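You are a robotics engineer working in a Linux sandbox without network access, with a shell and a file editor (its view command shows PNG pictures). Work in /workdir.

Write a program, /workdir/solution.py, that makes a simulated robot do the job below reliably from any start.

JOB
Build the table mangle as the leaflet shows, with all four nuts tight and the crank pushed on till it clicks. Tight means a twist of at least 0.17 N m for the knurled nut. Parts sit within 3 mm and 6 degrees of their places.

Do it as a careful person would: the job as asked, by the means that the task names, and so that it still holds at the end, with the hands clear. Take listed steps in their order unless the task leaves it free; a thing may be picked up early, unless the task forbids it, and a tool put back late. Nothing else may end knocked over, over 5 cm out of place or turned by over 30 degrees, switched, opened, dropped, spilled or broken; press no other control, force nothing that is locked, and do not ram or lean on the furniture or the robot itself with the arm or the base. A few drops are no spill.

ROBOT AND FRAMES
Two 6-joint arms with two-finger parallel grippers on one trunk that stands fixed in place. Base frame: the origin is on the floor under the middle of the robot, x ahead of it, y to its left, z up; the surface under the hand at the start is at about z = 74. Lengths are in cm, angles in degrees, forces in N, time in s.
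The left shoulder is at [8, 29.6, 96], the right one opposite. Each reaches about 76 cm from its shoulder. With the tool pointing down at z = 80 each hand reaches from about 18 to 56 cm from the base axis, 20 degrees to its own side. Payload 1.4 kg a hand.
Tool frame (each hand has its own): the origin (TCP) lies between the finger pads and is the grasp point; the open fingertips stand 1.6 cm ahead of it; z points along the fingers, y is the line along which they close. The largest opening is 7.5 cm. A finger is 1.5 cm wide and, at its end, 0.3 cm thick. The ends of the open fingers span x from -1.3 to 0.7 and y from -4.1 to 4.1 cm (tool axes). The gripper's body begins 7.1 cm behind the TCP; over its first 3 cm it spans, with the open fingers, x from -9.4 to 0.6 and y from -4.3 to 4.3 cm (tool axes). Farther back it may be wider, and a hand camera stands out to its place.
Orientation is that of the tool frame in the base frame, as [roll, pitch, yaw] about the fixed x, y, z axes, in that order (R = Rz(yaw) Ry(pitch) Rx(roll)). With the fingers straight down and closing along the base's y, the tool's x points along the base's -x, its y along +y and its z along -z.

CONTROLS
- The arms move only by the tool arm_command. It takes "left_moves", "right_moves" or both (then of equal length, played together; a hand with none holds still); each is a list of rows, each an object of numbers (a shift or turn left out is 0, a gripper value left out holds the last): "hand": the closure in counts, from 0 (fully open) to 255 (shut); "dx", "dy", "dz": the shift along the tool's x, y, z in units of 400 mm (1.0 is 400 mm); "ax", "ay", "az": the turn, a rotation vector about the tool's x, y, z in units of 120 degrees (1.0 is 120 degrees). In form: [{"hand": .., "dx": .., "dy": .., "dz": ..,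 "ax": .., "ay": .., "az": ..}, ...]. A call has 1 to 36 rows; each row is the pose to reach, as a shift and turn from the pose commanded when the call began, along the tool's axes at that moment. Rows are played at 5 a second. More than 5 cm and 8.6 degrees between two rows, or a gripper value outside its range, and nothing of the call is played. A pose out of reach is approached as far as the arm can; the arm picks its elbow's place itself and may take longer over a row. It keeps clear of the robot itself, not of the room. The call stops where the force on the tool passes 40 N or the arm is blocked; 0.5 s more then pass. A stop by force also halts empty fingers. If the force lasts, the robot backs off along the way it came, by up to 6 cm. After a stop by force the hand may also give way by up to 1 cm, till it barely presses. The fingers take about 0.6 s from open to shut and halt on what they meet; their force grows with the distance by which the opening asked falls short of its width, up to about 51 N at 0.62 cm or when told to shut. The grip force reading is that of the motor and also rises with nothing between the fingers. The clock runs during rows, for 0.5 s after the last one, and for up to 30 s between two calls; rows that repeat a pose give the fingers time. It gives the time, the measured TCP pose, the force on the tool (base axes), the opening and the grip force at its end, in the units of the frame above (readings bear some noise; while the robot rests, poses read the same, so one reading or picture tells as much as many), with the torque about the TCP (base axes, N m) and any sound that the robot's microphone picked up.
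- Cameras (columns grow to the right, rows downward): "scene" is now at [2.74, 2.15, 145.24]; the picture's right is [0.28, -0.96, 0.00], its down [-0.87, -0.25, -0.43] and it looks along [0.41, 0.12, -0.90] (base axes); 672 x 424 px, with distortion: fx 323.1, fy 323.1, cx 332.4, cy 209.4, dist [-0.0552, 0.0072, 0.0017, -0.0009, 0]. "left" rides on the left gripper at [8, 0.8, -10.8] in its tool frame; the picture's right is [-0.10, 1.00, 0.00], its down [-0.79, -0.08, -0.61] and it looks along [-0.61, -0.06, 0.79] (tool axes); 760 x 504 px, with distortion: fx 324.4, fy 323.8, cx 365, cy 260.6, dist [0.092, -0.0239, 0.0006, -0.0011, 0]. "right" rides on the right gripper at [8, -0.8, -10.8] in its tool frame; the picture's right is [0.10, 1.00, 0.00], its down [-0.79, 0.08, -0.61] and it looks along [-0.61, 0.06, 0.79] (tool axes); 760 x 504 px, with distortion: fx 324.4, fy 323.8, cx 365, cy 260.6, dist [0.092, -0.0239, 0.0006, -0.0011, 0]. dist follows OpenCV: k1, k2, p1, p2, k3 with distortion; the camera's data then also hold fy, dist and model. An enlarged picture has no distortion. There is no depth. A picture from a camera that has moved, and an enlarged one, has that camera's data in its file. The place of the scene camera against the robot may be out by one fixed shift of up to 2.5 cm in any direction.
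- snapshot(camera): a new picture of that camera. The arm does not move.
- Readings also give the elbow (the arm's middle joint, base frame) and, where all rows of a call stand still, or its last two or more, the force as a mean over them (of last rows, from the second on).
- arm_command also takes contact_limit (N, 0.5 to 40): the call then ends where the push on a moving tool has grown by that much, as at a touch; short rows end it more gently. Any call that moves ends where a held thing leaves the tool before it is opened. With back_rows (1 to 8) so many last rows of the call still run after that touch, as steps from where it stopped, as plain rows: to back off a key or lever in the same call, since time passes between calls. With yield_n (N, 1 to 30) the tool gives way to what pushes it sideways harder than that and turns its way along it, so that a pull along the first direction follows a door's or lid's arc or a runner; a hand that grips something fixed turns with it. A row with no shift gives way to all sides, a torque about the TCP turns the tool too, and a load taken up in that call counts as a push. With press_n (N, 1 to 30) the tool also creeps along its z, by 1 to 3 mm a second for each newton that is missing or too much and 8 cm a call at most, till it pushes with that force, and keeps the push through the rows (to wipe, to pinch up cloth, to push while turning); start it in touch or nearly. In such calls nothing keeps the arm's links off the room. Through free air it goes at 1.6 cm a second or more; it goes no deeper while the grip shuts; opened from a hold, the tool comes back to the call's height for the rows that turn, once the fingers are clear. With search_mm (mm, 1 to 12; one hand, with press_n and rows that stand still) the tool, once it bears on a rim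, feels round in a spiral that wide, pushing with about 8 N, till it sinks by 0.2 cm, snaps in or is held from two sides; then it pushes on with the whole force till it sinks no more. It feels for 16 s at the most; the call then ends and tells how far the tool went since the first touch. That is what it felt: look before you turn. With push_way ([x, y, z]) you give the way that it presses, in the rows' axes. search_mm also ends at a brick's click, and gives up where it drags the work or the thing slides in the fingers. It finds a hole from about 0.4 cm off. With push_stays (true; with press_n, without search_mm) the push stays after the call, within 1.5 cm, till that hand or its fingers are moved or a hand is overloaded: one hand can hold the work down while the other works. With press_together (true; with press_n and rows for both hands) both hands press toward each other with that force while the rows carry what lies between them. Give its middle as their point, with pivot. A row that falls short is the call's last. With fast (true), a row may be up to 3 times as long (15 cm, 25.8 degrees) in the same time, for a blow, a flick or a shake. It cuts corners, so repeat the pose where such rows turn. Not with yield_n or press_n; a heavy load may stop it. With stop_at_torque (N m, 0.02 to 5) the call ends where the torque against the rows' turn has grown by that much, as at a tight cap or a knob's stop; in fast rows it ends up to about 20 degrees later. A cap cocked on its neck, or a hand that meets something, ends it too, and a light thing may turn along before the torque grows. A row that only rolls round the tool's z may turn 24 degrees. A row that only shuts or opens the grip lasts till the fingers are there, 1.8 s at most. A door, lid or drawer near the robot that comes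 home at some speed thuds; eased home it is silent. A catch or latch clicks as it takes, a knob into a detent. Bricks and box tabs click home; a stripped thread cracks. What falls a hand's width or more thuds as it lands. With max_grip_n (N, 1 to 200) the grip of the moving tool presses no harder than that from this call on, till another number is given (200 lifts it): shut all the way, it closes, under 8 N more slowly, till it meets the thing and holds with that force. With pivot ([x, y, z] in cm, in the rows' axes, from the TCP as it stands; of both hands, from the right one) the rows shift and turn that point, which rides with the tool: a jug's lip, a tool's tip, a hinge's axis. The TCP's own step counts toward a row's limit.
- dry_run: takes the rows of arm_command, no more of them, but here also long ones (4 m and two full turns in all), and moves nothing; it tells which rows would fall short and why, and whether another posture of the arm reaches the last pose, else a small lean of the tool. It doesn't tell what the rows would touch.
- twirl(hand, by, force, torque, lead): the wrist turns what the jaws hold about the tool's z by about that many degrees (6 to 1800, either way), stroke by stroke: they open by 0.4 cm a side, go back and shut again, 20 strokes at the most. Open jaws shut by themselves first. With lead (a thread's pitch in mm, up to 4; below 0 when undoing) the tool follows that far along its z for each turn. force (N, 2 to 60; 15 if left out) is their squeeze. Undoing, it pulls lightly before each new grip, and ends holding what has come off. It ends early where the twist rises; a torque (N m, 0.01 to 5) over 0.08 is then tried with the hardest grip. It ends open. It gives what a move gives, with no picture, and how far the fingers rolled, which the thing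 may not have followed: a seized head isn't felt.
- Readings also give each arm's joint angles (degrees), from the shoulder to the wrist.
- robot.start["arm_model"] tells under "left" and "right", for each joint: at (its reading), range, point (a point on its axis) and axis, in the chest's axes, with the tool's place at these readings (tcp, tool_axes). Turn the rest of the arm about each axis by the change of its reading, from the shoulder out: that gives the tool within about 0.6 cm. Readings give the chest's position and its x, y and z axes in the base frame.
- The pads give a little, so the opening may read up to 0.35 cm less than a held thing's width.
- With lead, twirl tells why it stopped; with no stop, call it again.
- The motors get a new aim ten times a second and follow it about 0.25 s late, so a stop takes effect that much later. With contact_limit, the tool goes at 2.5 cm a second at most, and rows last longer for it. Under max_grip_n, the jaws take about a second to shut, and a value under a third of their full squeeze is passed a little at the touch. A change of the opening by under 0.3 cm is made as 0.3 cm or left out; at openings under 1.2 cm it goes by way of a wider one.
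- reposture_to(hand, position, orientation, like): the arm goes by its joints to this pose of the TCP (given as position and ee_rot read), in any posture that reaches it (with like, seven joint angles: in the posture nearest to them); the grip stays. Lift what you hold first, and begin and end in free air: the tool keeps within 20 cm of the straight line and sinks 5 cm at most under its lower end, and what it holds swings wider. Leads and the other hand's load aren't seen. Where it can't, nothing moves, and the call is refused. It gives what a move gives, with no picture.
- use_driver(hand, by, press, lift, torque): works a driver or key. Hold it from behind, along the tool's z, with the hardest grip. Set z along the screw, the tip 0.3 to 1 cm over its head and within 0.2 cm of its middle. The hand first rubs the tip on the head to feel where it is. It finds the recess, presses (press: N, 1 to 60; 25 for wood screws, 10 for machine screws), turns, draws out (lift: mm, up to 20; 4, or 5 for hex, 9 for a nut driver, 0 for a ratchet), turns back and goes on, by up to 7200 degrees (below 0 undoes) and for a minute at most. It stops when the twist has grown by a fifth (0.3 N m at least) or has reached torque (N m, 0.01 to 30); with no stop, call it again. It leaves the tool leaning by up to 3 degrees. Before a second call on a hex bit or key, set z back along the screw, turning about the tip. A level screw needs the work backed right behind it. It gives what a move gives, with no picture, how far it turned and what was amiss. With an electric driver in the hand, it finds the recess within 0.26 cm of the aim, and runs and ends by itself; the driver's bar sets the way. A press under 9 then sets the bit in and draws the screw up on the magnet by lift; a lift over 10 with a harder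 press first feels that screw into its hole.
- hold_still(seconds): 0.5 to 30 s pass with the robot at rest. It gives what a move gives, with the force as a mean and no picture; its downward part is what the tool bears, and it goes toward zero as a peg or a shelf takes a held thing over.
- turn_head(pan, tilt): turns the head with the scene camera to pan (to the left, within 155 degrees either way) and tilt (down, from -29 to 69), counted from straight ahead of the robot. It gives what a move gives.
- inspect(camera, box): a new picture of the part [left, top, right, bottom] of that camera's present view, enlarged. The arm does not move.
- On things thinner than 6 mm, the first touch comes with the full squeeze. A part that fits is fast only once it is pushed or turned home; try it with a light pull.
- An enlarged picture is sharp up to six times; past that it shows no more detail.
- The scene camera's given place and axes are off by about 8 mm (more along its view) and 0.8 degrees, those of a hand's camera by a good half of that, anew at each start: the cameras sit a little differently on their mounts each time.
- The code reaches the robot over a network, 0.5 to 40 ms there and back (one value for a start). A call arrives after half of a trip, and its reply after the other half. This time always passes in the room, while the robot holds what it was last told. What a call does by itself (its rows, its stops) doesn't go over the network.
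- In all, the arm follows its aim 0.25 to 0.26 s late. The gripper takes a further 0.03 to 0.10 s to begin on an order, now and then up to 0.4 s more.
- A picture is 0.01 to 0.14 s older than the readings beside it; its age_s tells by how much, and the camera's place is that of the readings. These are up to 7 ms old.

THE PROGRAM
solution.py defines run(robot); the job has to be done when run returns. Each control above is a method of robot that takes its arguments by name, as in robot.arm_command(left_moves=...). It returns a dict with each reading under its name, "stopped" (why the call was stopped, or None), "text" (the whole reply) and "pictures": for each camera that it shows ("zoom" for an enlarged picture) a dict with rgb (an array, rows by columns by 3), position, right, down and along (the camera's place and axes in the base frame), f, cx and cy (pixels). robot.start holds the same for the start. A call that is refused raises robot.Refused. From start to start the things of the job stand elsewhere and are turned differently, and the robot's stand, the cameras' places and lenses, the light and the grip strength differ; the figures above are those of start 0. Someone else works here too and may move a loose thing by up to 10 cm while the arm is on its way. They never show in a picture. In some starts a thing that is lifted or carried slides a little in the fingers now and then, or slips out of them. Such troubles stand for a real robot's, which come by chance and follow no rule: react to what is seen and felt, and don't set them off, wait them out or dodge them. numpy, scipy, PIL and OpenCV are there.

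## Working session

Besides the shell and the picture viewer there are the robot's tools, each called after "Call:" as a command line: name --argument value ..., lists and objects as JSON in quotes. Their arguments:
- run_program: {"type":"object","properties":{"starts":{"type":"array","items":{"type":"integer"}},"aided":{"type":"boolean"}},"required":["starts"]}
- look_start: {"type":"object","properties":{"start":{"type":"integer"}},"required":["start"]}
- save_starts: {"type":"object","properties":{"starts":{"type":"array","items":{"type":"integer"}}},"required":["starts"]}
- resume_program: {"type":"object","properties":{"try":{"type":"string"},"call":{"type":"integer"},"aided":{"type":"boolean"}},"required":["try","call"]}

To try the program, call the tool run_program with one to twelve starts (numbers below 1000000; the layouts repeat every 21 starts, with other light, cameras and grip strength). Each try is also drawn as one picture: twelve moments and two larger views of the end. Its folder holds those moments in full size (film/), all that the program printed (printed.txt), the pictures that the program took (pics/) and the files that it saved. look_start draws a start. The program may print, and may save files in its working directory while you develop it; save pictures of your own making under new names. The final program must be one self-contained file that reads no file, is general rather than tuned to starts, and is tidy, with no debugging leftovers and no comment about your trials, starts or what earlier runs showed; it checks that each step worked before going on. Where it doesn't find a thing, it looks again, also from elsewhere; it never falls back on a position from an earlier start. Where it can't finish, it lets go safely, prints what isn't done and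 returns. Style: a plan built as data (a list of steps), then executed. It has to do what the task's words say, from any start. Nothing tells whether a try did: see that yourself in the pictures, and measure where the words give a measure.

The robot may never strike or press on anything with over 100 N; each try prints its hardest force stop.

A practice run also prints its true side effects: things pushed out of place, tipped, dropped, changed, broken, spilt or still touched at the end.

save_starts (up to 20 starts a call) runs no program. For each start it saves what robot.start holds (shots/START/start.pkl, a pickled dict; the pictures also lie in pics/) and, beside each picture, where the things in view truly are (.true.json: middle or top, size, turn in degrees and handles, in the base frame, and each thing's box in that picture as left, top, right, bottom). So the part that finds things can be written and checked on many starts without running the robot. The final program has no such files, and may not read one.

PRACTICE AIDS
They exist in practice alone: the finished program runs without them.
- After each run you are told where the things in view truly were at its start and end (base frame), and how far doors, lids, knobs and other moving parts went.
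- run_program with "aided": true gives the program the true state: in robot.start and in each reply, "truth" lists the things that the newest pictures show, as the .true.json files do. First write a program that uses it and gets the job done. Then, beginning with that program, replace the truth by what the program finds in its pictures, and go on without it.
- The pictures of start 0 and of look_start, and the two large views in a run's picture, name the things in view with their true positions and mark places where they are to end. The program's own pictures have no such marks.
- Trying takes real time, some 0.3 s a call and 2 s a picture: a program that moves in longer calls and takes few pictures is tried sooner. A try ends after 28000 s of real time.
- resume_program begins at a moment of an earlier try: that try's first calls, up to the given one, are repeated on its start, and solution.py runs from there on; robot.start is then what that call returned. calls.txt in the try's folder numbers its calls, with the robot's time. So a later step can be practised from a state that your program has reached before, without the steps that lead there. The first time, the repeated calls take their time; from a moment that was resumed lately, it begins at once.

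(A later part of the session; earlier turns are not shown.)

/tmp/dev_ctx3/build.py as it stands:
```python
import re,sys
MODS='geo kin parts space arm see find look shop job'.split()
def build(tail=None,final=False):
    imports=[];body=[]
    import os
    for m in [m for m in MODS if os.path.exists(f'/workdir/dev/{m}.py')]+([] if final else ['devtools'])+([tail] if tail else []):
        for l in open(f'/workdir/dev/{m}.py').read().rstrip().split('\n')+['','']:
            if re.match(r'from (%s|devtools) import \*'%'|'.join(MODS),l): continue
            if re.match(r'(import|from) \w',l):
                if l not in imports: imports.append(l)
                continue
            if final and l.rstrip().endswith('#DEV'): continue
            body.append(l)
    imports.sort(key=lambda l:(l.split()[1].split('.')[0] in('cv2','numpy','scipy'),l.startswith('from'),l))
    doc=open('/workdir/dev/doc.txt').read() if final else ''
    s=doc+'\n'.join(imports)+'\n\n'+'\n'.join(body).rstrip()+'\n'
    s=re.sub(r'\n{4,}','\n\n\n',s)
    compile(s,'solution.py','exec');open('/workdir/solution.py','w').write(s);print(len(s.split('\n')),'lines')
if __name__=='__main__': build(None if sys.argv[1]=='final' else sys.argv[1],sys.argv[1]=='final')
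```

```bash
cd /workdir/dev && sed -n 1,330p job.py
```

```text
from move import *
from contextlib import suppress

# ---------------------------------------------------------------- the plan

class Step:
    """Something to do with a part: its place in the frame, the way that it comes from, and how far out along it it enters.

    A part is let go at one of its release lengths, with the fingers opened by spare, in any of its free turns.
    It goes in straight, unless it has a path: motions, each with a level force."""

    def __init__(self, action, kind, place, entry, way=UP, releases=(0.,), spare=1., path=(), turns=(np.eye(4),),
                 leeway=(0.6, 0.5, 5.)):
        self.action, self.kind, self.place, self.entry, self.way = action, kind, place, entry, np.array(way, float)
        self.releases, self.spare, self.path, self.turns, self.leeway = releases, spare, path, turns, leeway

    def home(self, place):
        """The part's right place, in the turn that is nearest to some pose."""
        if len(self.turns) > 1:
            return self.place @ turn_x(heading(place[1:3, 1]))
        return self.kind.nearest(self.place, place)

    def seats(self, place):
        """The poses in which a part may have come to sit: anywhere on its way in, beside its pin, or canted if it is large."""
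        home, shape = self.home(place), self.kind.shape
        lengths = np.arange(-THREAD * (self.kind is NUT), self.entry + 0.5, 0.3)
        seats = [shift(*self.way * length) @ home @ turn for length in lengths for turn in self.turns]
        if self.kind in PINNED:
            seats += [shift(x, y) @ seats[0] for x, y in np.vstack([circle(1.1, n=12), circle(1.6, n=16)])]
        if not self.kind.small and len(self.turns) == 1:
            seats += [raised(home, length / 2) @ turn(sign * math.degrees(length / 2 / half)) for length in lengths[1:] for sign in (1, -1)
                      for turn, half in ((turn_y, shape.hi[0]), (turn_x, shape.hi[1])) if length < 0.4 * half]
        if self.path:
            seats += [shift(x, y) @ seat for seat in seats if 0.25 < seat[2, 3] - home[2, 3] < 0.65
                      for x, y in np.vstack([circle(0.5, n=8), circle(1., n=8)])]
        return seats

    def misfit(self, place):
        """How far a pose stands out along the way in, lies beside it, and is tilted."""
        home = self.home(place)
        shifts = apply(place, self.kind.shape.corners) - apply(home, self.kind.shape.corners)
        return (shifts @ self.way).max(), np.linalg.norm(np.cross(shifts.mean(0), self.way)), gap(place, home)[1]


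ENDS = (CHEEK, -CHEEK)
STUDS = [(x, y) for x in ENDS for y in (STUD, -STUD)]
DRIVE_AXIS, TOP_AXIS, NUT_SEAT, THREAD = 8.2, 13.15, 20.12, 0.6
CRANK_PLACE, HUB_END, HANDLE, HANDLE_RADIUS = shift(15.1, 0, DRIVE_AXIS), (2.92, 0, 0), (6.5, 0, -5.7), 1.45
SHAFT_TIP, HUB_TIP, FLOAT = 14.4, 18.25, 0.18
# The pan goes between its ribs with one corner first, is pushed against the end rib, then against the side rib, and laid flat.
PAN_CORNER = shift(10, -2.75, BASE_TOP)
ROCKING = [(PAN_CORNER @ shift(x, y, z) @ turn_y(pitch) @ turn_x(roll) @ inv(PAN_CORNER), force) for x, y, z, pitch, roll, *force in
           [(-0.55, 0.65, 0.85, 4, 10.5, 0, 0), (-0.55, 0.65, -0.15, 4, 10.5, 0, 0), (0, 0.65, -0.2, 3.5, 10.5, 3.5, 0),
            (0, 0.65, 0.22, 3, 10.5, 3.5, 0), (0, 0.65, 0.05, 0, 10.5, 3.5, 0), (0, 0, -0.05, 0, 10, 2.5, -4), (0, 0, 0.27, 0, 9, 2.5, -4),
            (0, 0, 0.12, 0, 0, 2.5, -4), (0, 0, -0.2, 0, 0, 1, -2), (0, 0, -0.2, 0, 0, 0, 0)]]
PLAN = [Step('set_up', FRAME, np.eye(4), 0.),
        Step('fit', PAN, shift(z=BASE_TOP), 0.56, path=ROCKING, leeway=(0.26, 0.3, 3.5)),
        *[Step('fit', WOOD, shift(x, 0, SLOT_FLOOR), 10.65, releases=(7., 7.7, 8.4, 9.1)) for x in ENDS],
        Step('fit', DRIVE_ROLLER, shift(z=DRIVE_AXIS), 8.85),
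        Step('fit', TOP_ROLLER, shift(z=TOP_AXIS), 3.9),
        Step('turn', FRAME, np.eye(4), 0.),
        *[Step('fit', BRASS, shift(x, 0, 13.5), 2.75, releases=(0.8, 1.4)) for x in ENDS],
        *[Step('fit', SPRING, shift(x, 0, 16.5), 1.2, spare=0.8, leeway=(0.7, 0.6, 10.)) for x in ENDS],
        Step('fit', RAIL, shift(z=SPACER_TOP), 2.1),
        *[step for x, y in STUDS for step in (Step('fit', NUT, shift(x, y, NUT_SEAT + THREAD), 0.7, releases=(0.1,), leeway=(0.55, 0.3, 8.)),
                                              Step('tighten', NUT, shift(x, y, NUT_SEAT), THREAD, spare=1.1))],
        *[Step('fit', BOARD, shift(0, y, BRACKET_TOP), 1.5, releases=(0., 0.7), spare=0.7, leeway=(0.45, 0.5, 5.))
          for y in (BOARD_PEG, -BOARD_PEG)],
        Step('fit', CRANK, CRANK_PLACE, 2.1, way=(1, 0, 0), releases=(0.5,), turns=ABOUT_X, leeway=(1.7, 0.5, 8.)),
        Step('click', CRANK, CRANK_PLACE, 2.1, way=(1, 0, 0), turns=ABOUT_X),
        Step('centre', DRIVE_ROLLER, shift(z=DRIVE_AXIS), 0.),
        Step('hang', CRANK, CRANK_PLACE, 0.)]
PRESSED, PINNED = (WOOD, BRASS, DRIVE_ROLLER, TOP_ROLLER, RAIL, BOARD), (SPRING, NUT)
HOVER, BRINK, PECK, WIGGLE, POKE_RUN_UP, UNFIT = 1.2, 0.35, 0.14, 1.2, 4., 30.
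PECKS = [[(0, 0)], [(0, 0), (-1, 0), (1, 0), (-2, 0), (2, 0)], [(0, -1), (0, 1), (-3, 0), (3, 0)], [(-1, -1), (1, 1), (-1, 1), (1, -1)],
         [(-4, 0), (4, 0), (0, -2), (0, 2)]]
PITCH, LEAST_STROKE, LONGEST_STROKE = 0.1, 60., 112.5
RUNNING_GRIP, SEATING_TWIST, TIGHT_TWIST, LEAST_TWIST = 25., 0.18, 0.36, 0.28


def step_for(kind):
    """The first step that deals with a part of some kind."""
    return next(step for step in PLAN if step.kind is kind)


# ---------------------------------------------------------------- fitting the parts

class Fitter(Mover):
    """Fits parts into the frame."""

    def gauge(self, arm, first):
        """Measures the frame and the held part in the same pictures."""
        thing = arm.held
        thing.T = arm.T @ arm.in_hand
        views = [self.pictured(arm, thing, 2.5)] + ([arm.look()] if thing.kind.small else [])
        if not any(self.see_held(arm, views, slide) for slide in (0.12, 0.5, 1.2)[first:]):
            raise Trouble(f'the {thing.kind.name} is not to be made out in the fingers')
        side = self.side_view(thing)
        if self.see_frame(views, 0.4 if first else 0.12, side, arm) < 0.25:
            raise Astray('the frame is not where it was')
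        if first and side and not thing.kind.small:
            slid = slid_lengthwise(views + side, thing.shape, thing.T, self.cover(thing)) if thing.kind in LONG else 0.
            arm.in_hand = arm.in_hand @ shift(slid)
            if abs(slid) > 2:
                raise Trouble(f'the {thing.kind.name} lies badly in the fingers')
            self.see_held(arm, views + side, 0.4)
            self.see_frame(views, 0.12, side, arm)

    def on_way(self, arm, step, place, length):
        """The pose of the tool with its part some length out from its place."""
        return self.frame.T @ shift(*step.way * length) @ place @ inv(arm.in_hand)

    def length_out(self, arm, step, place):
        return step.way @ (inv(self.frame.T) @ arm.T @ arm.in_hand - place)[:3, 3]

    def approach(self, arm, step, place):
        """Carries the held part to where its way in begins, far enough out for the errors of the map."""
        lengths = step.entry + HOVER + np.arange(0, 6.1, 0.75)
        q, room = arm.joints(np.array([self.on_way(arm, step, place, length) for length in lengths]))
        relief, load = self.relief(), apply(arm.in_hand, step.kind.skin)
        clear = np.mean([arm.free(q, relief, arm.opening, margin, load, shy=False) for margin in (0., 0.3, 0.6, 1.2)], 0)
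        self.go(arm, self.on_way(arm, step, place, lengths[np.argmax(np.minimum(1, clear + lengths / 100) * (room > 4))]))

    def align(self, arm, step, place, release):
        """Brings the held part to the brink of its way in, till the pictures ask for no more change."""
        length, first = max(step.entry + HOVER, self.length_out(arm, step, place)), None
        for _ in range(6):
            before = self.on_way(arm, step, place, length)
            if first:
                self.set_frame(first[0])
                arm.in_hand = first[1]
            self.gauge(arm, not first)
            distance, angle = gap(before @ arm.in_hand, self.on_way(arm, step, place, length) @ arm.in_hand)
            change = distance + math.radians(angle) * step.kind.shape.radius
            trace('align', step.kind.name, length, change, untwist(inv(self.frame.T @ place) @ arm.held.T) * UNITS, 'sag', arm.sag * UNITS)  #DEV
            if not first:
                self.check_room(arm, step, place, release)
            elif change < 0.15:
                break
            if change > 0.6:
                arm.reach(self.on_way(arm, step, place, length), 0.5)
            if not first and length < step.entry + HOVER + 1.6:
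                first = self.frame.T, arm.in_hand
            length = step.entry + (BRINK if first else HOVER)
            arm.reach(self.on_way(arm, step, place, length), 0.3 if first else 0.8)

    def lower(self, arm, step, place, release):
        """Takes the held part along its way to where it is let go. Returns whether it got there."""
        if step.path:
            for motion, force in step.path:
                if arm.push(self.frame.T @ motion @ place @ inv(twist(arm.sag) @ arm.in_hand), self.frame.T[:3, :2] @ force):
                    return False
                trace('rock', untwist(inv(self.frame.T @ step.place) @ arm.T @ arm.in_hand @ inv(place) @ step.place) * UNITS, np.array(arm['wrist_force']) @ self.frame.T[:3, :3])  #DEV
            trace('rocked', untwist(inv(self.frame.T @ place) @ arm.T @ arm.in_hand) * UNITS, np.array(arm['wrist_force']))  #DEV
            return self.length_out(arm, step, place) < 0.6
        length, end = step.entry + BRINK, release - 0.12
        while length > end:
            length = max(end, length - (0.9 if length > step.entry - 1 or length < 2 else 2.))
            arm.feel(self.on_way(arm, step, place, length), 0.2 if length > step.entry - 1 else 0.4, 22.)
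            trace('lower', length, untwist(inv(self.frame.T @ place) @ arm.T @ arm.in_hand) * UNITS, np.array(arm['wrist_force']))  #DEV
            if self.length_out(arm, step, place) > length + 0.25 and not self.is_in(arm, step, place, release):
                return False
        return True

    def is_in(self, arm, step, place, release):
        """Whether the held part is at the end of its way, as far as the arm's readings tell."""
        return self.length_out(arm, step, place) < release + min(0.5, (step.entry - release) / 2)

    def check_room(self, arm, step, place, release):
        """Raises Trouble if the hand would meet the frame on the way in, as the part lies in the fingers."""
        motions = [shift(*step.way * length) for length in np.arange(release, step.entry + 1, 0.7)] + [motion for motion, _ in step.path]
        room = min(FRAME.shape.distance(apply(motion @ place @ inv(arm.in_hand), hand(arm.opening)[2])).min() for motion in motions)
        trace('room', room)  #DEV
        if room < 0:
            raise Trouble(f'the {step.kind.name} lies badly in the fingers')

    def insert(self, arm, step, place, release):
        """Puts the held part in; where it catches, draws it back and tries a little to one side."""
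        self.approach(arm, step, place)
        for pecks in PECKS:
            self.check_grip(arm)
            self.align(arm, step, place, release)
            sideways = unit(np.cross(step.way, (arm.held.centre - (arm.T @ arm.mount)[:3, 3]) @ self.frame.T[:3, :3]))
            for a, b in [(0, 0)] if step.path else pecks:
                aim = shift(*PECK * (a * np.cross(sideways, step.way) + b * sideways)) @ place
                if a or b:
                    arm.reach(self.on_way(arm, step, aim, step.entry + BRINK), 0.3)
                if self.lower(arm, step, aim, release):
                    with suppress(Trouble):
                        self.gauge(arm, False)
                    trace('in?', untwist(inv(self.frame.T @ place) @ arm.T @ arm.in_hand) * UNITS)  #DEV
                    if self.is_in(arm, step, place, release):
                        return
                arm.reach(self.on_way(arm, step, aim, step.entry + HOVER), 0.6)
        raise Trouble(f'the {step.kind.name} does not go in')

    def try_pin(self, arm, step):
        """Makes sure that a held nut or spring sits round its pin: it does not follow the hand to either side."""
        aim, start, gone = arm.aim, arm.T, 0.
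        for side in (1, -1):
            arm.move([aim @ shift(y=side * WIGGLE)] * 2, 0.6)
            gone = max(gone, abs((inv(start) @ arm.T)[1, 3]))
            trace('wiggle', step.kind.name, untwist(inv(start) @ arm.T) * UNITS, np.array(arm['wrist_force']))  #DEV
        arm.move([aim] * 2, 0.6)
        if gone > 0.7 * WIGGLE:
            raise Trouble(f'the {step.kind.name} has missed its pin')

    def try_stud(self, arm, step, place):
        """Makes sure that a held nut bears on the thread of its stud."""
        arm.glide([raised(arm.aim, -0.65)] * 2, 0.2, contact_limit=16.)
        trace('stud', self.length_out(arm, step, place), np.array(arm['wrist_force']))  #DEV
        if self.length_out(arm, step, place) < -0.45:
            raise Trouble('the nut has missed its stud')
        arm.move(arm.T @ inv(twist(arm.sag)))

    def see_fitted(self, arm, thing, step):
        """Measures where a part has come to sit. Returns the score of the fit and the pose in the frame's coordinates."""
        views, corners = [arm.look()], thing.shape.corners
        if thing.kind.small:
            views.append(self.pictured(arm, thing, 2.))
        if thing.kind is PAN:
            views += [arm.look(apply(thing.T, corners[corners[:, 0] * end > 0]), 2.5) for end in (1, -1)]
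        side = self.side_view(thing)
        if self.see_frame(views, 0.3, side, arm, thing) < 0.25:
            raise Astray('the frame is not where it was')
        starts, turning = list(self.frame.T @ step.seats(thing.place)), len(step.turns) > 1
        hold = stiffness(0.2, (10. if turning else 2., 2., 2.))
        score, T, _ = best_fit(views + side, thing.shape, starts, hold, 0.3 if turning else 0.1, self.cover(thing), 6, 0.04)
        if score < 0.4 and not thing.kind.small and not turning:
            starts = [self.frame.T @ shift(x, y, z) @ step.home(thing.place) @ turn_z(yaw) @ turn_x(roll) for x in (-0.7, 0, 0.7)
                      for y in np.arange(-3, 3.1, 0.6) for z in (0.4, step.entry) for yaw in (-5, 0, 5) for roll in (-7, 0, 7)]
            score, T, _ = best_fit(views + side, thing.shape, starts, stiffness(0.6, 5.), 0.3, self.cover(thing), 8, 0.04)
        if thing.kind is PAN:
            hold = stiffness((0.1, 0.1, 0.03), (0.2, 0.1, 0.6))
            flat = best_fit(views + side, thing.shape, [self.frame.T @ step.home(thing.place)], hold, 0.07, self.cover(thing), fine=0.04)
            trace('pan', score, flat[0], untwist(inv(self.frame.T @ step.home(inv(self.frame.T) @ T)) @ T) * UNITS)  #DEV
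            score, T = flat[:2] if flat[0] > score - 0.04 else (score, T)
        trace('fitted', thing.kind.name, score, untwist(inv(self.frame.T @ step.home(inv(self.frame.T) @ T)) @ T) * UNITS, view=views[-1], items=[(thing.shape, T)])  #DEV
        return score, inv(self.frame.T) @ T

    def assign(self, thing, place):
        thing.place, thing.T = place, self.frame.T @ place

    def look_at(self, thing):
        """Brings a hand's camera to where it has a good view of a fitted part. Returns the arm."""
        return self.visit(apply(thing.T, thing.kind.skin[::1 + len(thing.kind.skin) // 20]), 16, 26) or self.left

    def verify(self, arm, thing, step):
        """Checks that a part sits in its place, and presses it down if it has stuck on its way there.

        Otherwise the part counts as loose again, and Trouble is raised."""
        misfits = []
        for attempt in range(3):
            arm = arm if arm and not attempt and thing.kind is not PAN else self.look_at(thing)
            score, place = self.see_fitted(arm, thing, step)
            trace('verify', score, step.misfit(place))  #DEV
            misfits += [step.misfit(place)] * bool(score > 0.4)
            if score > 0.4 and np.less([misfits[-1], np.median(misfits, 0)], step.leeway).all():
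                self.assign(thing, place if thing.kind is CRANK else step.home(place))
                return
            if attempt == 1 and score > 0.4 and thing.kind in PRESSED:
                self.assign(thing, place)
                top = np.r_[apply(place, thing.shape.centre)[:2], apply(place, thing.shape.corners)[:, 2].max()]
                with suppress(NoGrip):
                    self.poke(top, -step.way, 7.)
                    misfits.clear()
        thing.place, thing.T = None, self.frame.T @ place
        if score < 0.4:
            self.lose(thing, arm)
        raise Trouble(f'the {thing.kind.name} does not sit in its place')

    def poke_for(self, spot, way, relief, n=12000):
        """The cost, the arm and the tool's pose that suit best to press on a spot with the shut fingertips.

        The spot, the way of the push and the pose are given in the frame's coordinates."""
        F, options = self.frame.T, []
        pointing = unit(way + 0.7 * self.rng.normal(size=(n, 3)))
        poses = fingertip_poses(np.array(spot), pointing[pointing @ way > 0], self.rng)
        for arm in self.arms:
            T = poses[arm.joints(F @ poses)[1] > 6][:500]
            q, room = arm.joints(np.array([F @ shift(*-way * length) @ T for length in np.linspace(0.8, POKE_RUN_UP, 3)]))
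            ok = (room.min(0) > 4) & arm.free(q, relief, 0, 0.3, shy=False).all(0)
            give = np.abs(arm.strain(F @ T[ok], F[:3, :3] @ way * 25)).max(-1, initial=0)
            cost = give / 5 + 0.2 * np.maximum(0, 6 + give - room[:, ok].min(0)) + 2 * (1 - T[ok, :3, 2] @ way)
            options += [(c, arm, U) for c, U in zip(cost, T[ok])]
        return min(options, key=lambda o: o[0], default=(np.inf, None, None))

    def poke(self, spot, way, most, depth=2.):
        """Presses on a spot of the assembly harder and harder, till something clicks or the fingertips have gone some depth."""
        cost, arm, T = self.poke_for(spot, way, self.relief())
        if arm is None:
            raise NoGrip('no hand gets to where it has to press')
        trace('poke', arm.side, cost, T[:3, 2], T[:3, 0], depth)  #DEV
        self.go(arm, self.frame.T @ shift(*-way * POKE_RUN_UP) @ T, 0.)
        self.see_frame([arm.look()], 0.5)
        arm.reach(self.frame.T @ shift(*-way) @ T)
        direction, clicked, force, gone = self.frame.T[:3, :3] @ way, arm.clicked, 0., -1.
        arm.feel(self.frame.T @ T)
        for _ in range(30):
            off = (inv(self.frame.T) @ arm.T - T)[:3, 3]
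            trace('poked', force, -direction @ arm['wrist_force'], off, gap(self.frame.T @ T, arm.T)[1], arm.clicked)  #DEV
            force, gone = force + 2.5 * (off @ way < gone + 0.1), off @ way
            if arm.clicked != clicked or force > most or gone > depth - 0.05 or np.linalg.norm(np.cross(off, way)) > 1.2:
                break
            if arm.push(self.frame.T @ shift(*way * min(gone + 0.25, depth)) @ T, force * direction):
                break
        arm.push(arm.T, 0 * UP)
        arm.move(self.frame.T @ shift(*-way * POKE_RUN_UP) @ T, 1.)
        arm.settle()

    def adjust(self, measure, leeway, most):
        """Pokes at the assembly till a measure, which gives the spot, the way and the distance to go, is within some leeway."""
        extra, last = 0., None
        for _ in range(5):
            spot, way, distance = measure()
            if distance < leeway:
                return
            extra, last = extra + 0.15 if last is not None and last @ way > 0 else 0., way
            self.poke(spot, way, most, distance + extra)
        raise Trouble('a part does not stay where it is pushed')

    def crank_cost(self):
        """How hard it will be to fit the crank, press it home and let it hang, as the frame stands."""
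        step, relief = step_for(CRANK), self.relief(*[t for t in self.of_kind(*PARTS) if t not in self.assembly])
        costs = [UNFIT, self.poke_for(apply(CRANK_PLACE, HUB_END), -step.way, relief)[0],
                 min(10, self.poke_for((-SHAFT_TIP, 0, DRIVE_AXIS), step.way, relief)[0] / 2)]
        with suppress(NoGrip):
            costs[0] = cheapest(list(self.stations(step, relief)))[0].costs.min()
        clear = self.relief(*self.of_kind(*PARTS)).clear(apply(self.frame.T @ CRANK_PLACE @ np.array(ABOUT_X), CRANK.skin), 0.5, 0)
        trace('crank end', level(self.frame.T), np.array(costs), clear.mean())  #DEV
```

```bash
cd /workdir/dev && sed -n 330,600p job.py; cat build.py; cat e11.py; cat e13.py
```

```text
        trace('crank end', level(self.frame.T), np.array(costs), clear.mean())  #DEV
        return min(UNFIT, sum(costs) + 3 * (not clear.all()) + UNFIT * (not clear[0]))

    def set_up(self, step):
        """Puts the frame within reach, and lets its x point to the end at which the crank is better fitted."""
        self.place_frame()
        rollers, poses, costs = self.find(DRIVE_ROLLER), self.frame.T @ HALF_TURN, []
        for T in poses:
            self.set_frame(T)
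            cost = UNFIT
            with suppress(NoGrip):
                cost = self.legs_for(rollers, list(self.stations(step_for(DRIVE_ROLLER), self.relief(*self.of_kind(*PARTS[1:])))))[3]
            costs.append(min(cost, UNFIT) + self.crank_cost())
            trace('roller end', cost, costs[-1])  #DEV
        self.set_frame(poses[np.argmin(costs)])

    def turn(self, step):
        """Moves the frame again if the crank is out of reach; with the rollers off their cradle there is more room."""
        if self.crank_cost() >= UNFIT:
            self.place_frame()

    def click(self, step):
        """Presses the crank home."""
        crank = self.fitted_before(step)
        if not self.left.clicked:
            self.poke(apply(crank.place, HUB_END), -step.way, 30.)
        self.verify(None, crank, PLAN[PLAN.index(step) - 1])
        if not self.left.clicked:
            raise Trouble('the crank does not click')

    def crank_swing(self):
        """Where, which way and how far the crank's handle has to be pushed to hang straight down."""
        step = step_for(CRANK)
        crank = self.fitted(step)
        score, place = self.see_fitted(self.look_at(crank), crank, step)
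        if score < 0.35:
            raise Trouble('the crank is not to be made out')
        self.assign(crank, place)
        angle = heading(place[1:3, 1])
        way = turn_x(angle - np.clip(angle, -30, 30) / 2)[:3, 1] * -np.sign(angle)
        trace('swing', angle)  #DEV
        return apply(place, HANDLE) - HANDLE_RADIUS * way, way, math.radians(min(30, abs(angle))) * -HANDLE[2]

    def hang(self, step):
        """Turns the crank till it hangs straight down."""
        self.adjust(self.crank_swing, 0.4, 12.)

    def end_float(self):
        """Where, which way and how far the roller that has slid most along its axis has to be pushed back."""
        steps, floats = [step_for(DRIVE_ROLLER), step_for(TOP_ROLLER)], []
        tips = np.vstack([apply(self.frame.T @ step.place, ring(circle(0.6), 0, -SHAFT_TIP - 0.3)[::3]) for step in steps])
        arm = self.visit(tips, 16, 24) or self.left
        views = [arm.look(tips, 3.), arm.look()]
        if self.see_frame(views, 0.4, self.side_view(), arm) < 0.25:
            raise Astray('the frame is not where it was')
        for step in steps:
            starts = [self.frame.T @ shift(x) @ step.place for x in np.arange(-0.45, 0.46, 0.15)]
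            score, T, _ = best_fit(views[:1], SHAFT_END, starts, stiffness((0.3, 0.05, 0.05), 0.1), 0.06, self.cover(self.fitted(step)), 4, 0.035)
            trace('float', score, (inv(self.frame.T) @ T)[:3, 3], view=views[0], items=[(SHAFT_END, T)])  #DEV
            if score < 0.35:
                raise Trouble(f'the end of the {step.kind.name} is not to be made out')
            floats.append((inv(self.frame.T) @ T)[0, 3])
        k = int(abs(floats[0]) < FLOAT)
        tip = -SHAFT_TIP if floats[k] < 0 else (HUB_TIP, SHAFT_TIP)[k]
        return apply(steps[k].place, (tip + floats[k], 0, 0)), np.array([-np.sign(floats[k]), 0, 0]), abs(floats[k])

    def centre(self, step):
        """Pushes the rollers back to the middle, from where the push on the crank has slid them."""
        self.adjust(self.end_float, FLOAT, 20.)

    def stations(self, step, relief):
        """The poses at which the part of a step may be let go, each with its release length."""
        stations, F = {}, self.frame.T
        for k, release in enumerate(step.releases):
            motions = [shift(*step.way * length) for length in np.linspace(0, step.entry + HOVER - release, 4)]
            motions += [raised(motion, 0.8) for motion, _ in step.path]
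            if step.action == 'tighten':
                motions += [shift(z=length) @ step.place @ turn_z(-angle) @ inv(step.place)
                            for length in (0, step.entry) for angle in np.linspace(0, LEAST_STROKE, 3)]
            for turn in step.turns:
                T = F @ shift(*step.way * release) @ step.place @ turn
                waiting = apply(F @ shift(*step.way * (step.entry + HOVER + 0.5)) @ step.place @ turn, step.kind.skin)
                cost = k + UNFIT * (step.kind is CRANK and not relief.clear(waiting, 0.6))
                stations[Station(step.kind, T, self.arms, relief, F @ motions @ inv(F), step.spare, cost)] = release
        return stations

    def find(self, kind, place=None):
        """The loose things of some kind; what is missing is looked for first.

        If none is on the table, the next try looks whether one has dropped into some place of the frame."""
        self.take_stock([kind])
        loose = [t for t in self.of_kind(kind) if t.place is None]
        if not loose:
            self.seen[:], self.ghosts = False, []
            if place is not None and self.last_place is not None:
                self.things.append(Thing(kind, None))
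                self.assign(self.things[-1], place)
            raise Trouble(f'no {kind.name} is to be seen')
        return [t for t in loose if self.in_frame(t)] or loose

    def fit(self, step):
        """Fetches a part, puts it in its place, lets go and checks how it sits."""
        arm, thing = None, self.fitted(step)
        if thing is None:
            things = self.find(step.kind, step.place)
            stations = self.stations(step, self.relief(*things))
            arm, station, T = self.fetch(things, list(stations))
            thing, place = arm.held, shift(*-step.way * stations[station]) @ inv(self.frame.T) @ T
            self.left.clicked = self.right.clicked = False
            self.insert(arm, step, place, stations[station])
            if step.kind in PINNED:
                self.try_pin(arm, step)
            if step.kind is NUT:
                self.try_stud(arm, step, place)
            arm.open(arm.width + step.spare)
            arm.held = None
            self.assign(thing, place)
            arm.withdraw(raised(arm.aim, 3))
        self.verify(arm, thing, step)

    def fitted(self, step):
        """The part that has been put in the place of a step, or None."""
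        placed = [t for t in self.of_kind(step.kind) if t.place is not None]
        return next((t for t in placed if np.linalg.norm((t.place - step.place)[:2, 3]) < 2.5), None)

    def fitted_before(self, step):
        """The part that the step before has fitted; that step is done again if the part has come loose."""
        if self.fitted(step) is None:
            self.fit(PLAN[PLAN.index(step) - 1])
        return self.fitted(step)

    def stroke_angles(self, arm, step, place, relief):
        """The angles about its stud through which a nut can be turned in one stroke."""
        angles = np.arange(-LONGEST_STROKE, LONGEST_STROKE + 1, 7.5)
        q, room = arm.joints(np.array([[self.on_way(arm, step, place @ turn_z(-a), length) for a in angles] for length in (0, step.entry)]))
        ok = ((room > 4) & arm.free(q, relief, arm.width + step.spare, shy=False)).all(0)
        ok |= (angles >= 0) & (angles <= LEAST_STROKE)
        stretch = np.cumsum(~ok)
        angles = angles[ok & (stretch == stretch[len(angles) // 2])]
        return angles[np.abs(angles - np.median(angles) - 1) <= LONGEST_STROKE / 2 + 3.7]

    def see_nut(self, arm, nut, step, length, careful=False):
        """Measures how far a nut on its stud stands over its seat."""
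        views = [self.pictured(arm, nut, 3.5)]
        side = self.side_view(nut) if careful else []
        self.see_frame(views + [arm.look()] if careful else views, 0.3 if careful else 0.1, side, arm)
        views += side
        starts = [self.frame.T @ shift(z=length + dz) @ step.place for dz in np.arange(-0.6, 0.61, 0.2)]
        score, T, _ = best_fit(views, nut.shape, starts, stiffness((0.005, 0.005, 0.3), 0.2), 0.07, self.cover(nut), 3, 0.035)
        length = (inv(self.frame.T @ step.place) @ T)[2, 3]
        trace('nut', score, length, view=views[0], items=[(nut.shape, T)])  #DEV
        if score < 0.4:
            arm.withdraw(raised(arm.aim, 3))
            self.verify(None, nut, PLAN[PLAN.index(step) - 1])
            raise Trouble('the nut is not to be made out on its stud')
        self.assign(nut, shift(z=max(length, 0)) @ step.place)
        return length

    def try_twist(self, arm, poses):
        """Turns a nut by small steps with the hardest grip till it resists as a tight one. Returns the greatest twist."""
        arm.close()
        twists = []
        for T in between(poses[0], poses[4], 1., 2.5):
            arm.move([T] * 2)
            twists.append(arm['torque'][2])
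            if twists[-1] > TIGHT_TWIST or len(twists) > 3 and max(twists) < SEATING_TWIST:
                break
        trace('twists', np.array(twists))  #DEV
        return np.mean(sorted(twists)[-2:])

    def tighten(self, step):
        """Runs a nut down its stud stroke by stroke, and turns it tight."""
        nut = self.fitted_before(step)
        relief = self.relief(nut)
        station, k, turn, g = cheapest(list(self.stations(step, relief)))
        arm, place = self.arms[k], step.place @ NUT.turns[turn]
        arm.in_hand, arm.width = inv(NUT.grips[g]), NUT.widths[g]
        angles, opening = self.stroke_angles(arm, step, place, relief), arm.width + step.spare
        self.go(arm, self.on_way(arm, step, place, step.entry + HOVER + 0.6), opening)
        length = self.see_nut(arm, nut, step, (nut.place - step.place)[2, 3], True)
        arm.reach(self.on_way(arm, step, place, length))
        arm.sweep_through([self.on_way(arm, step, place @ turn_z(-a), length) for a in angles[angles <= 0][::-1]])
        seated, advance = False, PITCH * np.ptp(angles) / 360
        for count in range(int(2 * THREAD / advance)):
            if count % 5 == 0 or seated:
                length = self.see_nut(arm, nut, step, length)
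            poses = [self.on_way(arm, step, place @ turn_z(-a), max(0, length) - 0.04) for a in angles]
            if gap(arm.aim, poses[0])[0] > 0.08:
                arm.move(poses[0])
            if (seated or length < -0.12) and self.try_twist(arm, poses) > LEAST_TWIST and length < 0.22:
                arm.move(arm.T)
                arm.open(opening)
                arm.withdraw(raised(arm.aim, 3))
                return
            now = int(np.argmin([gap(T, arm.aim)[1] for T in poses]))
            seated = arm.sweep_through(poses[now:], 255, max_grip_n=RUNNING_GRIP, stop_at_torque=SEATING_TWIST)
            trace('stroke', length, untwist(inv(poses[-1]) @ arm.T) * UNITS, np.array(arm['wrist_force']), arm['torque'][2], arm['width'])  #DEV
            now = int(np.argmin([gap(T, arm.aim)[1] for T in poses]))
            arm.sweep_through(poses[now::-1], closure_for(opening))
            length -= advance
        raise Trouble('the nut does not come tight')

    def recover(self, trouble):
        """Gets the hands clear and empty after a trouble."""
        for arm in self.arms:
            if arm.held:
                with suppress(Trouble):
                    self.check_grip(arm)
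            arm.back_off(self.relief())
            if arm.held:
                arm.shunned.append(arm.destination)
                self.put_down(arm)
        if isinstance(trouble, Astray):
            self.refind_frame()
            self.follow_frame(self.look_at(self.frame), 1.5)

    def persist(self, action, *arguments, tries=24):
        """Does something, and begins it again after each trouble."""
        last = None
        for _ in range(tries):
            try:
                if last:
                    self.recover(last)
                return action(*arguments)
            except Exception as trouble:
                trace('TROUBLE', trouble if isinstance(trouble, Trouble) else traceback.format_exc())  #DEV
                last = trouble
        raise Trouble(last)

    def prepare(self):
        """Maps the table, and learns the errors of the arms and their cameras."""
        self.persist(self.map_table, tries=3)
        for arm, count in zip(self.arms, (9, 7)):
            arm.find_mount()
            self.persist(self.calibrate, arm, count, tries=3)
            self.persist(self.park, arm)
        self.persist(self.survey)
        self.persist(self.sweep, PARTS)

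    def clear_hands(self):
        """Lets go of everything safely, and takes the hands away from the work."""
        with suppress(Trouble):
            self.persist(self.recover, None, tries=3)
        for arm in self.arms:
            with suppress(Trouble):
                self.persist(self.park, arm, 60, tries=3)


def run(robot):
    fitter, steps = Fitter(robot), list(PLAN)
    try:
        fitter.prepare()
        while steps:
            fitter.persist(getattr(fitter, steps[0].action), steps[0])
            steps.pop(0)
    except Trouble as trouble:
        print(f'Gave up: {trouble}. Not done: ' + ', '.join(f'{step.action} ({step.kind.name})' for step in steps) + '.')
    else:
        print('The mangle is built.')
    fitter.clear_hands()
import re,sys
MODS='geo kin parts space arm see find look shop move job'.split()
def build(tail=None,final=False):
    imports=[];body=[]
    import os
    for m in [m for m in MODS if os.path.exists(f'/workdir/dev/{m}.py')]+([] if final else ['devtools'])+([tail] if tail else []):
        for l in open(f'/workdir/dev/{m}.py').read().rstrip().split('\n')+['','']:
            if re.match(r'from (%s|devtools) import \*'%'|'.join(MODS),l): continue
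            if re.match(r'(import|from) \w',l):
                if l not in imports: imports.append(l)
                continue
            if final and l.rstrip().endswith('#DEV'): continue
            body.append(l)
    imports.sort(key=lambda l:(l.split()[1].split('.')[0] in('cv2','numpy','scipy'),l.startswith('from'),l))
    doc=open('/workdir/dev/doc.txt').read() if final else ''
    s=doc+'\n'.join(imports)+'\n\n'+'\n'.join(body).rstrip()+'\n'
    s=re.sub(r'\n{4,}','\n\n\n',s)
    compile(s,'solution.py','exec');open('/workdir/solution.py','w').write(s);print(len(s.split('\n')),'lines')
if __name__=='__main__': build(None if sys.argv[1]=='final' else sys.argv[1],sys.argv[1]=='final')
from devtools import *
@guarded
def run(robot):
    shop=Fitter(robot);DEV['shop']=shop
    shop.prepare();save_state(shop,'map')
    do_steps(shop,robot,range(len(PLAN)),9)
    shop.clear_hands()
    if robot.truth: truth(robot,'')
from devtools import *
@guarded
def run(robot):
    def off(p):
        return gap(load_state(p,robot).left.commanded,reading_pose(robot.start,'left'))[0]
    p=min(('046_start35/state_0.pkl','047_start49/state_0.pkl'),key=off)
    shop=load_state(p,robot)
    do_steps(shop,robot,[1],6)
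```

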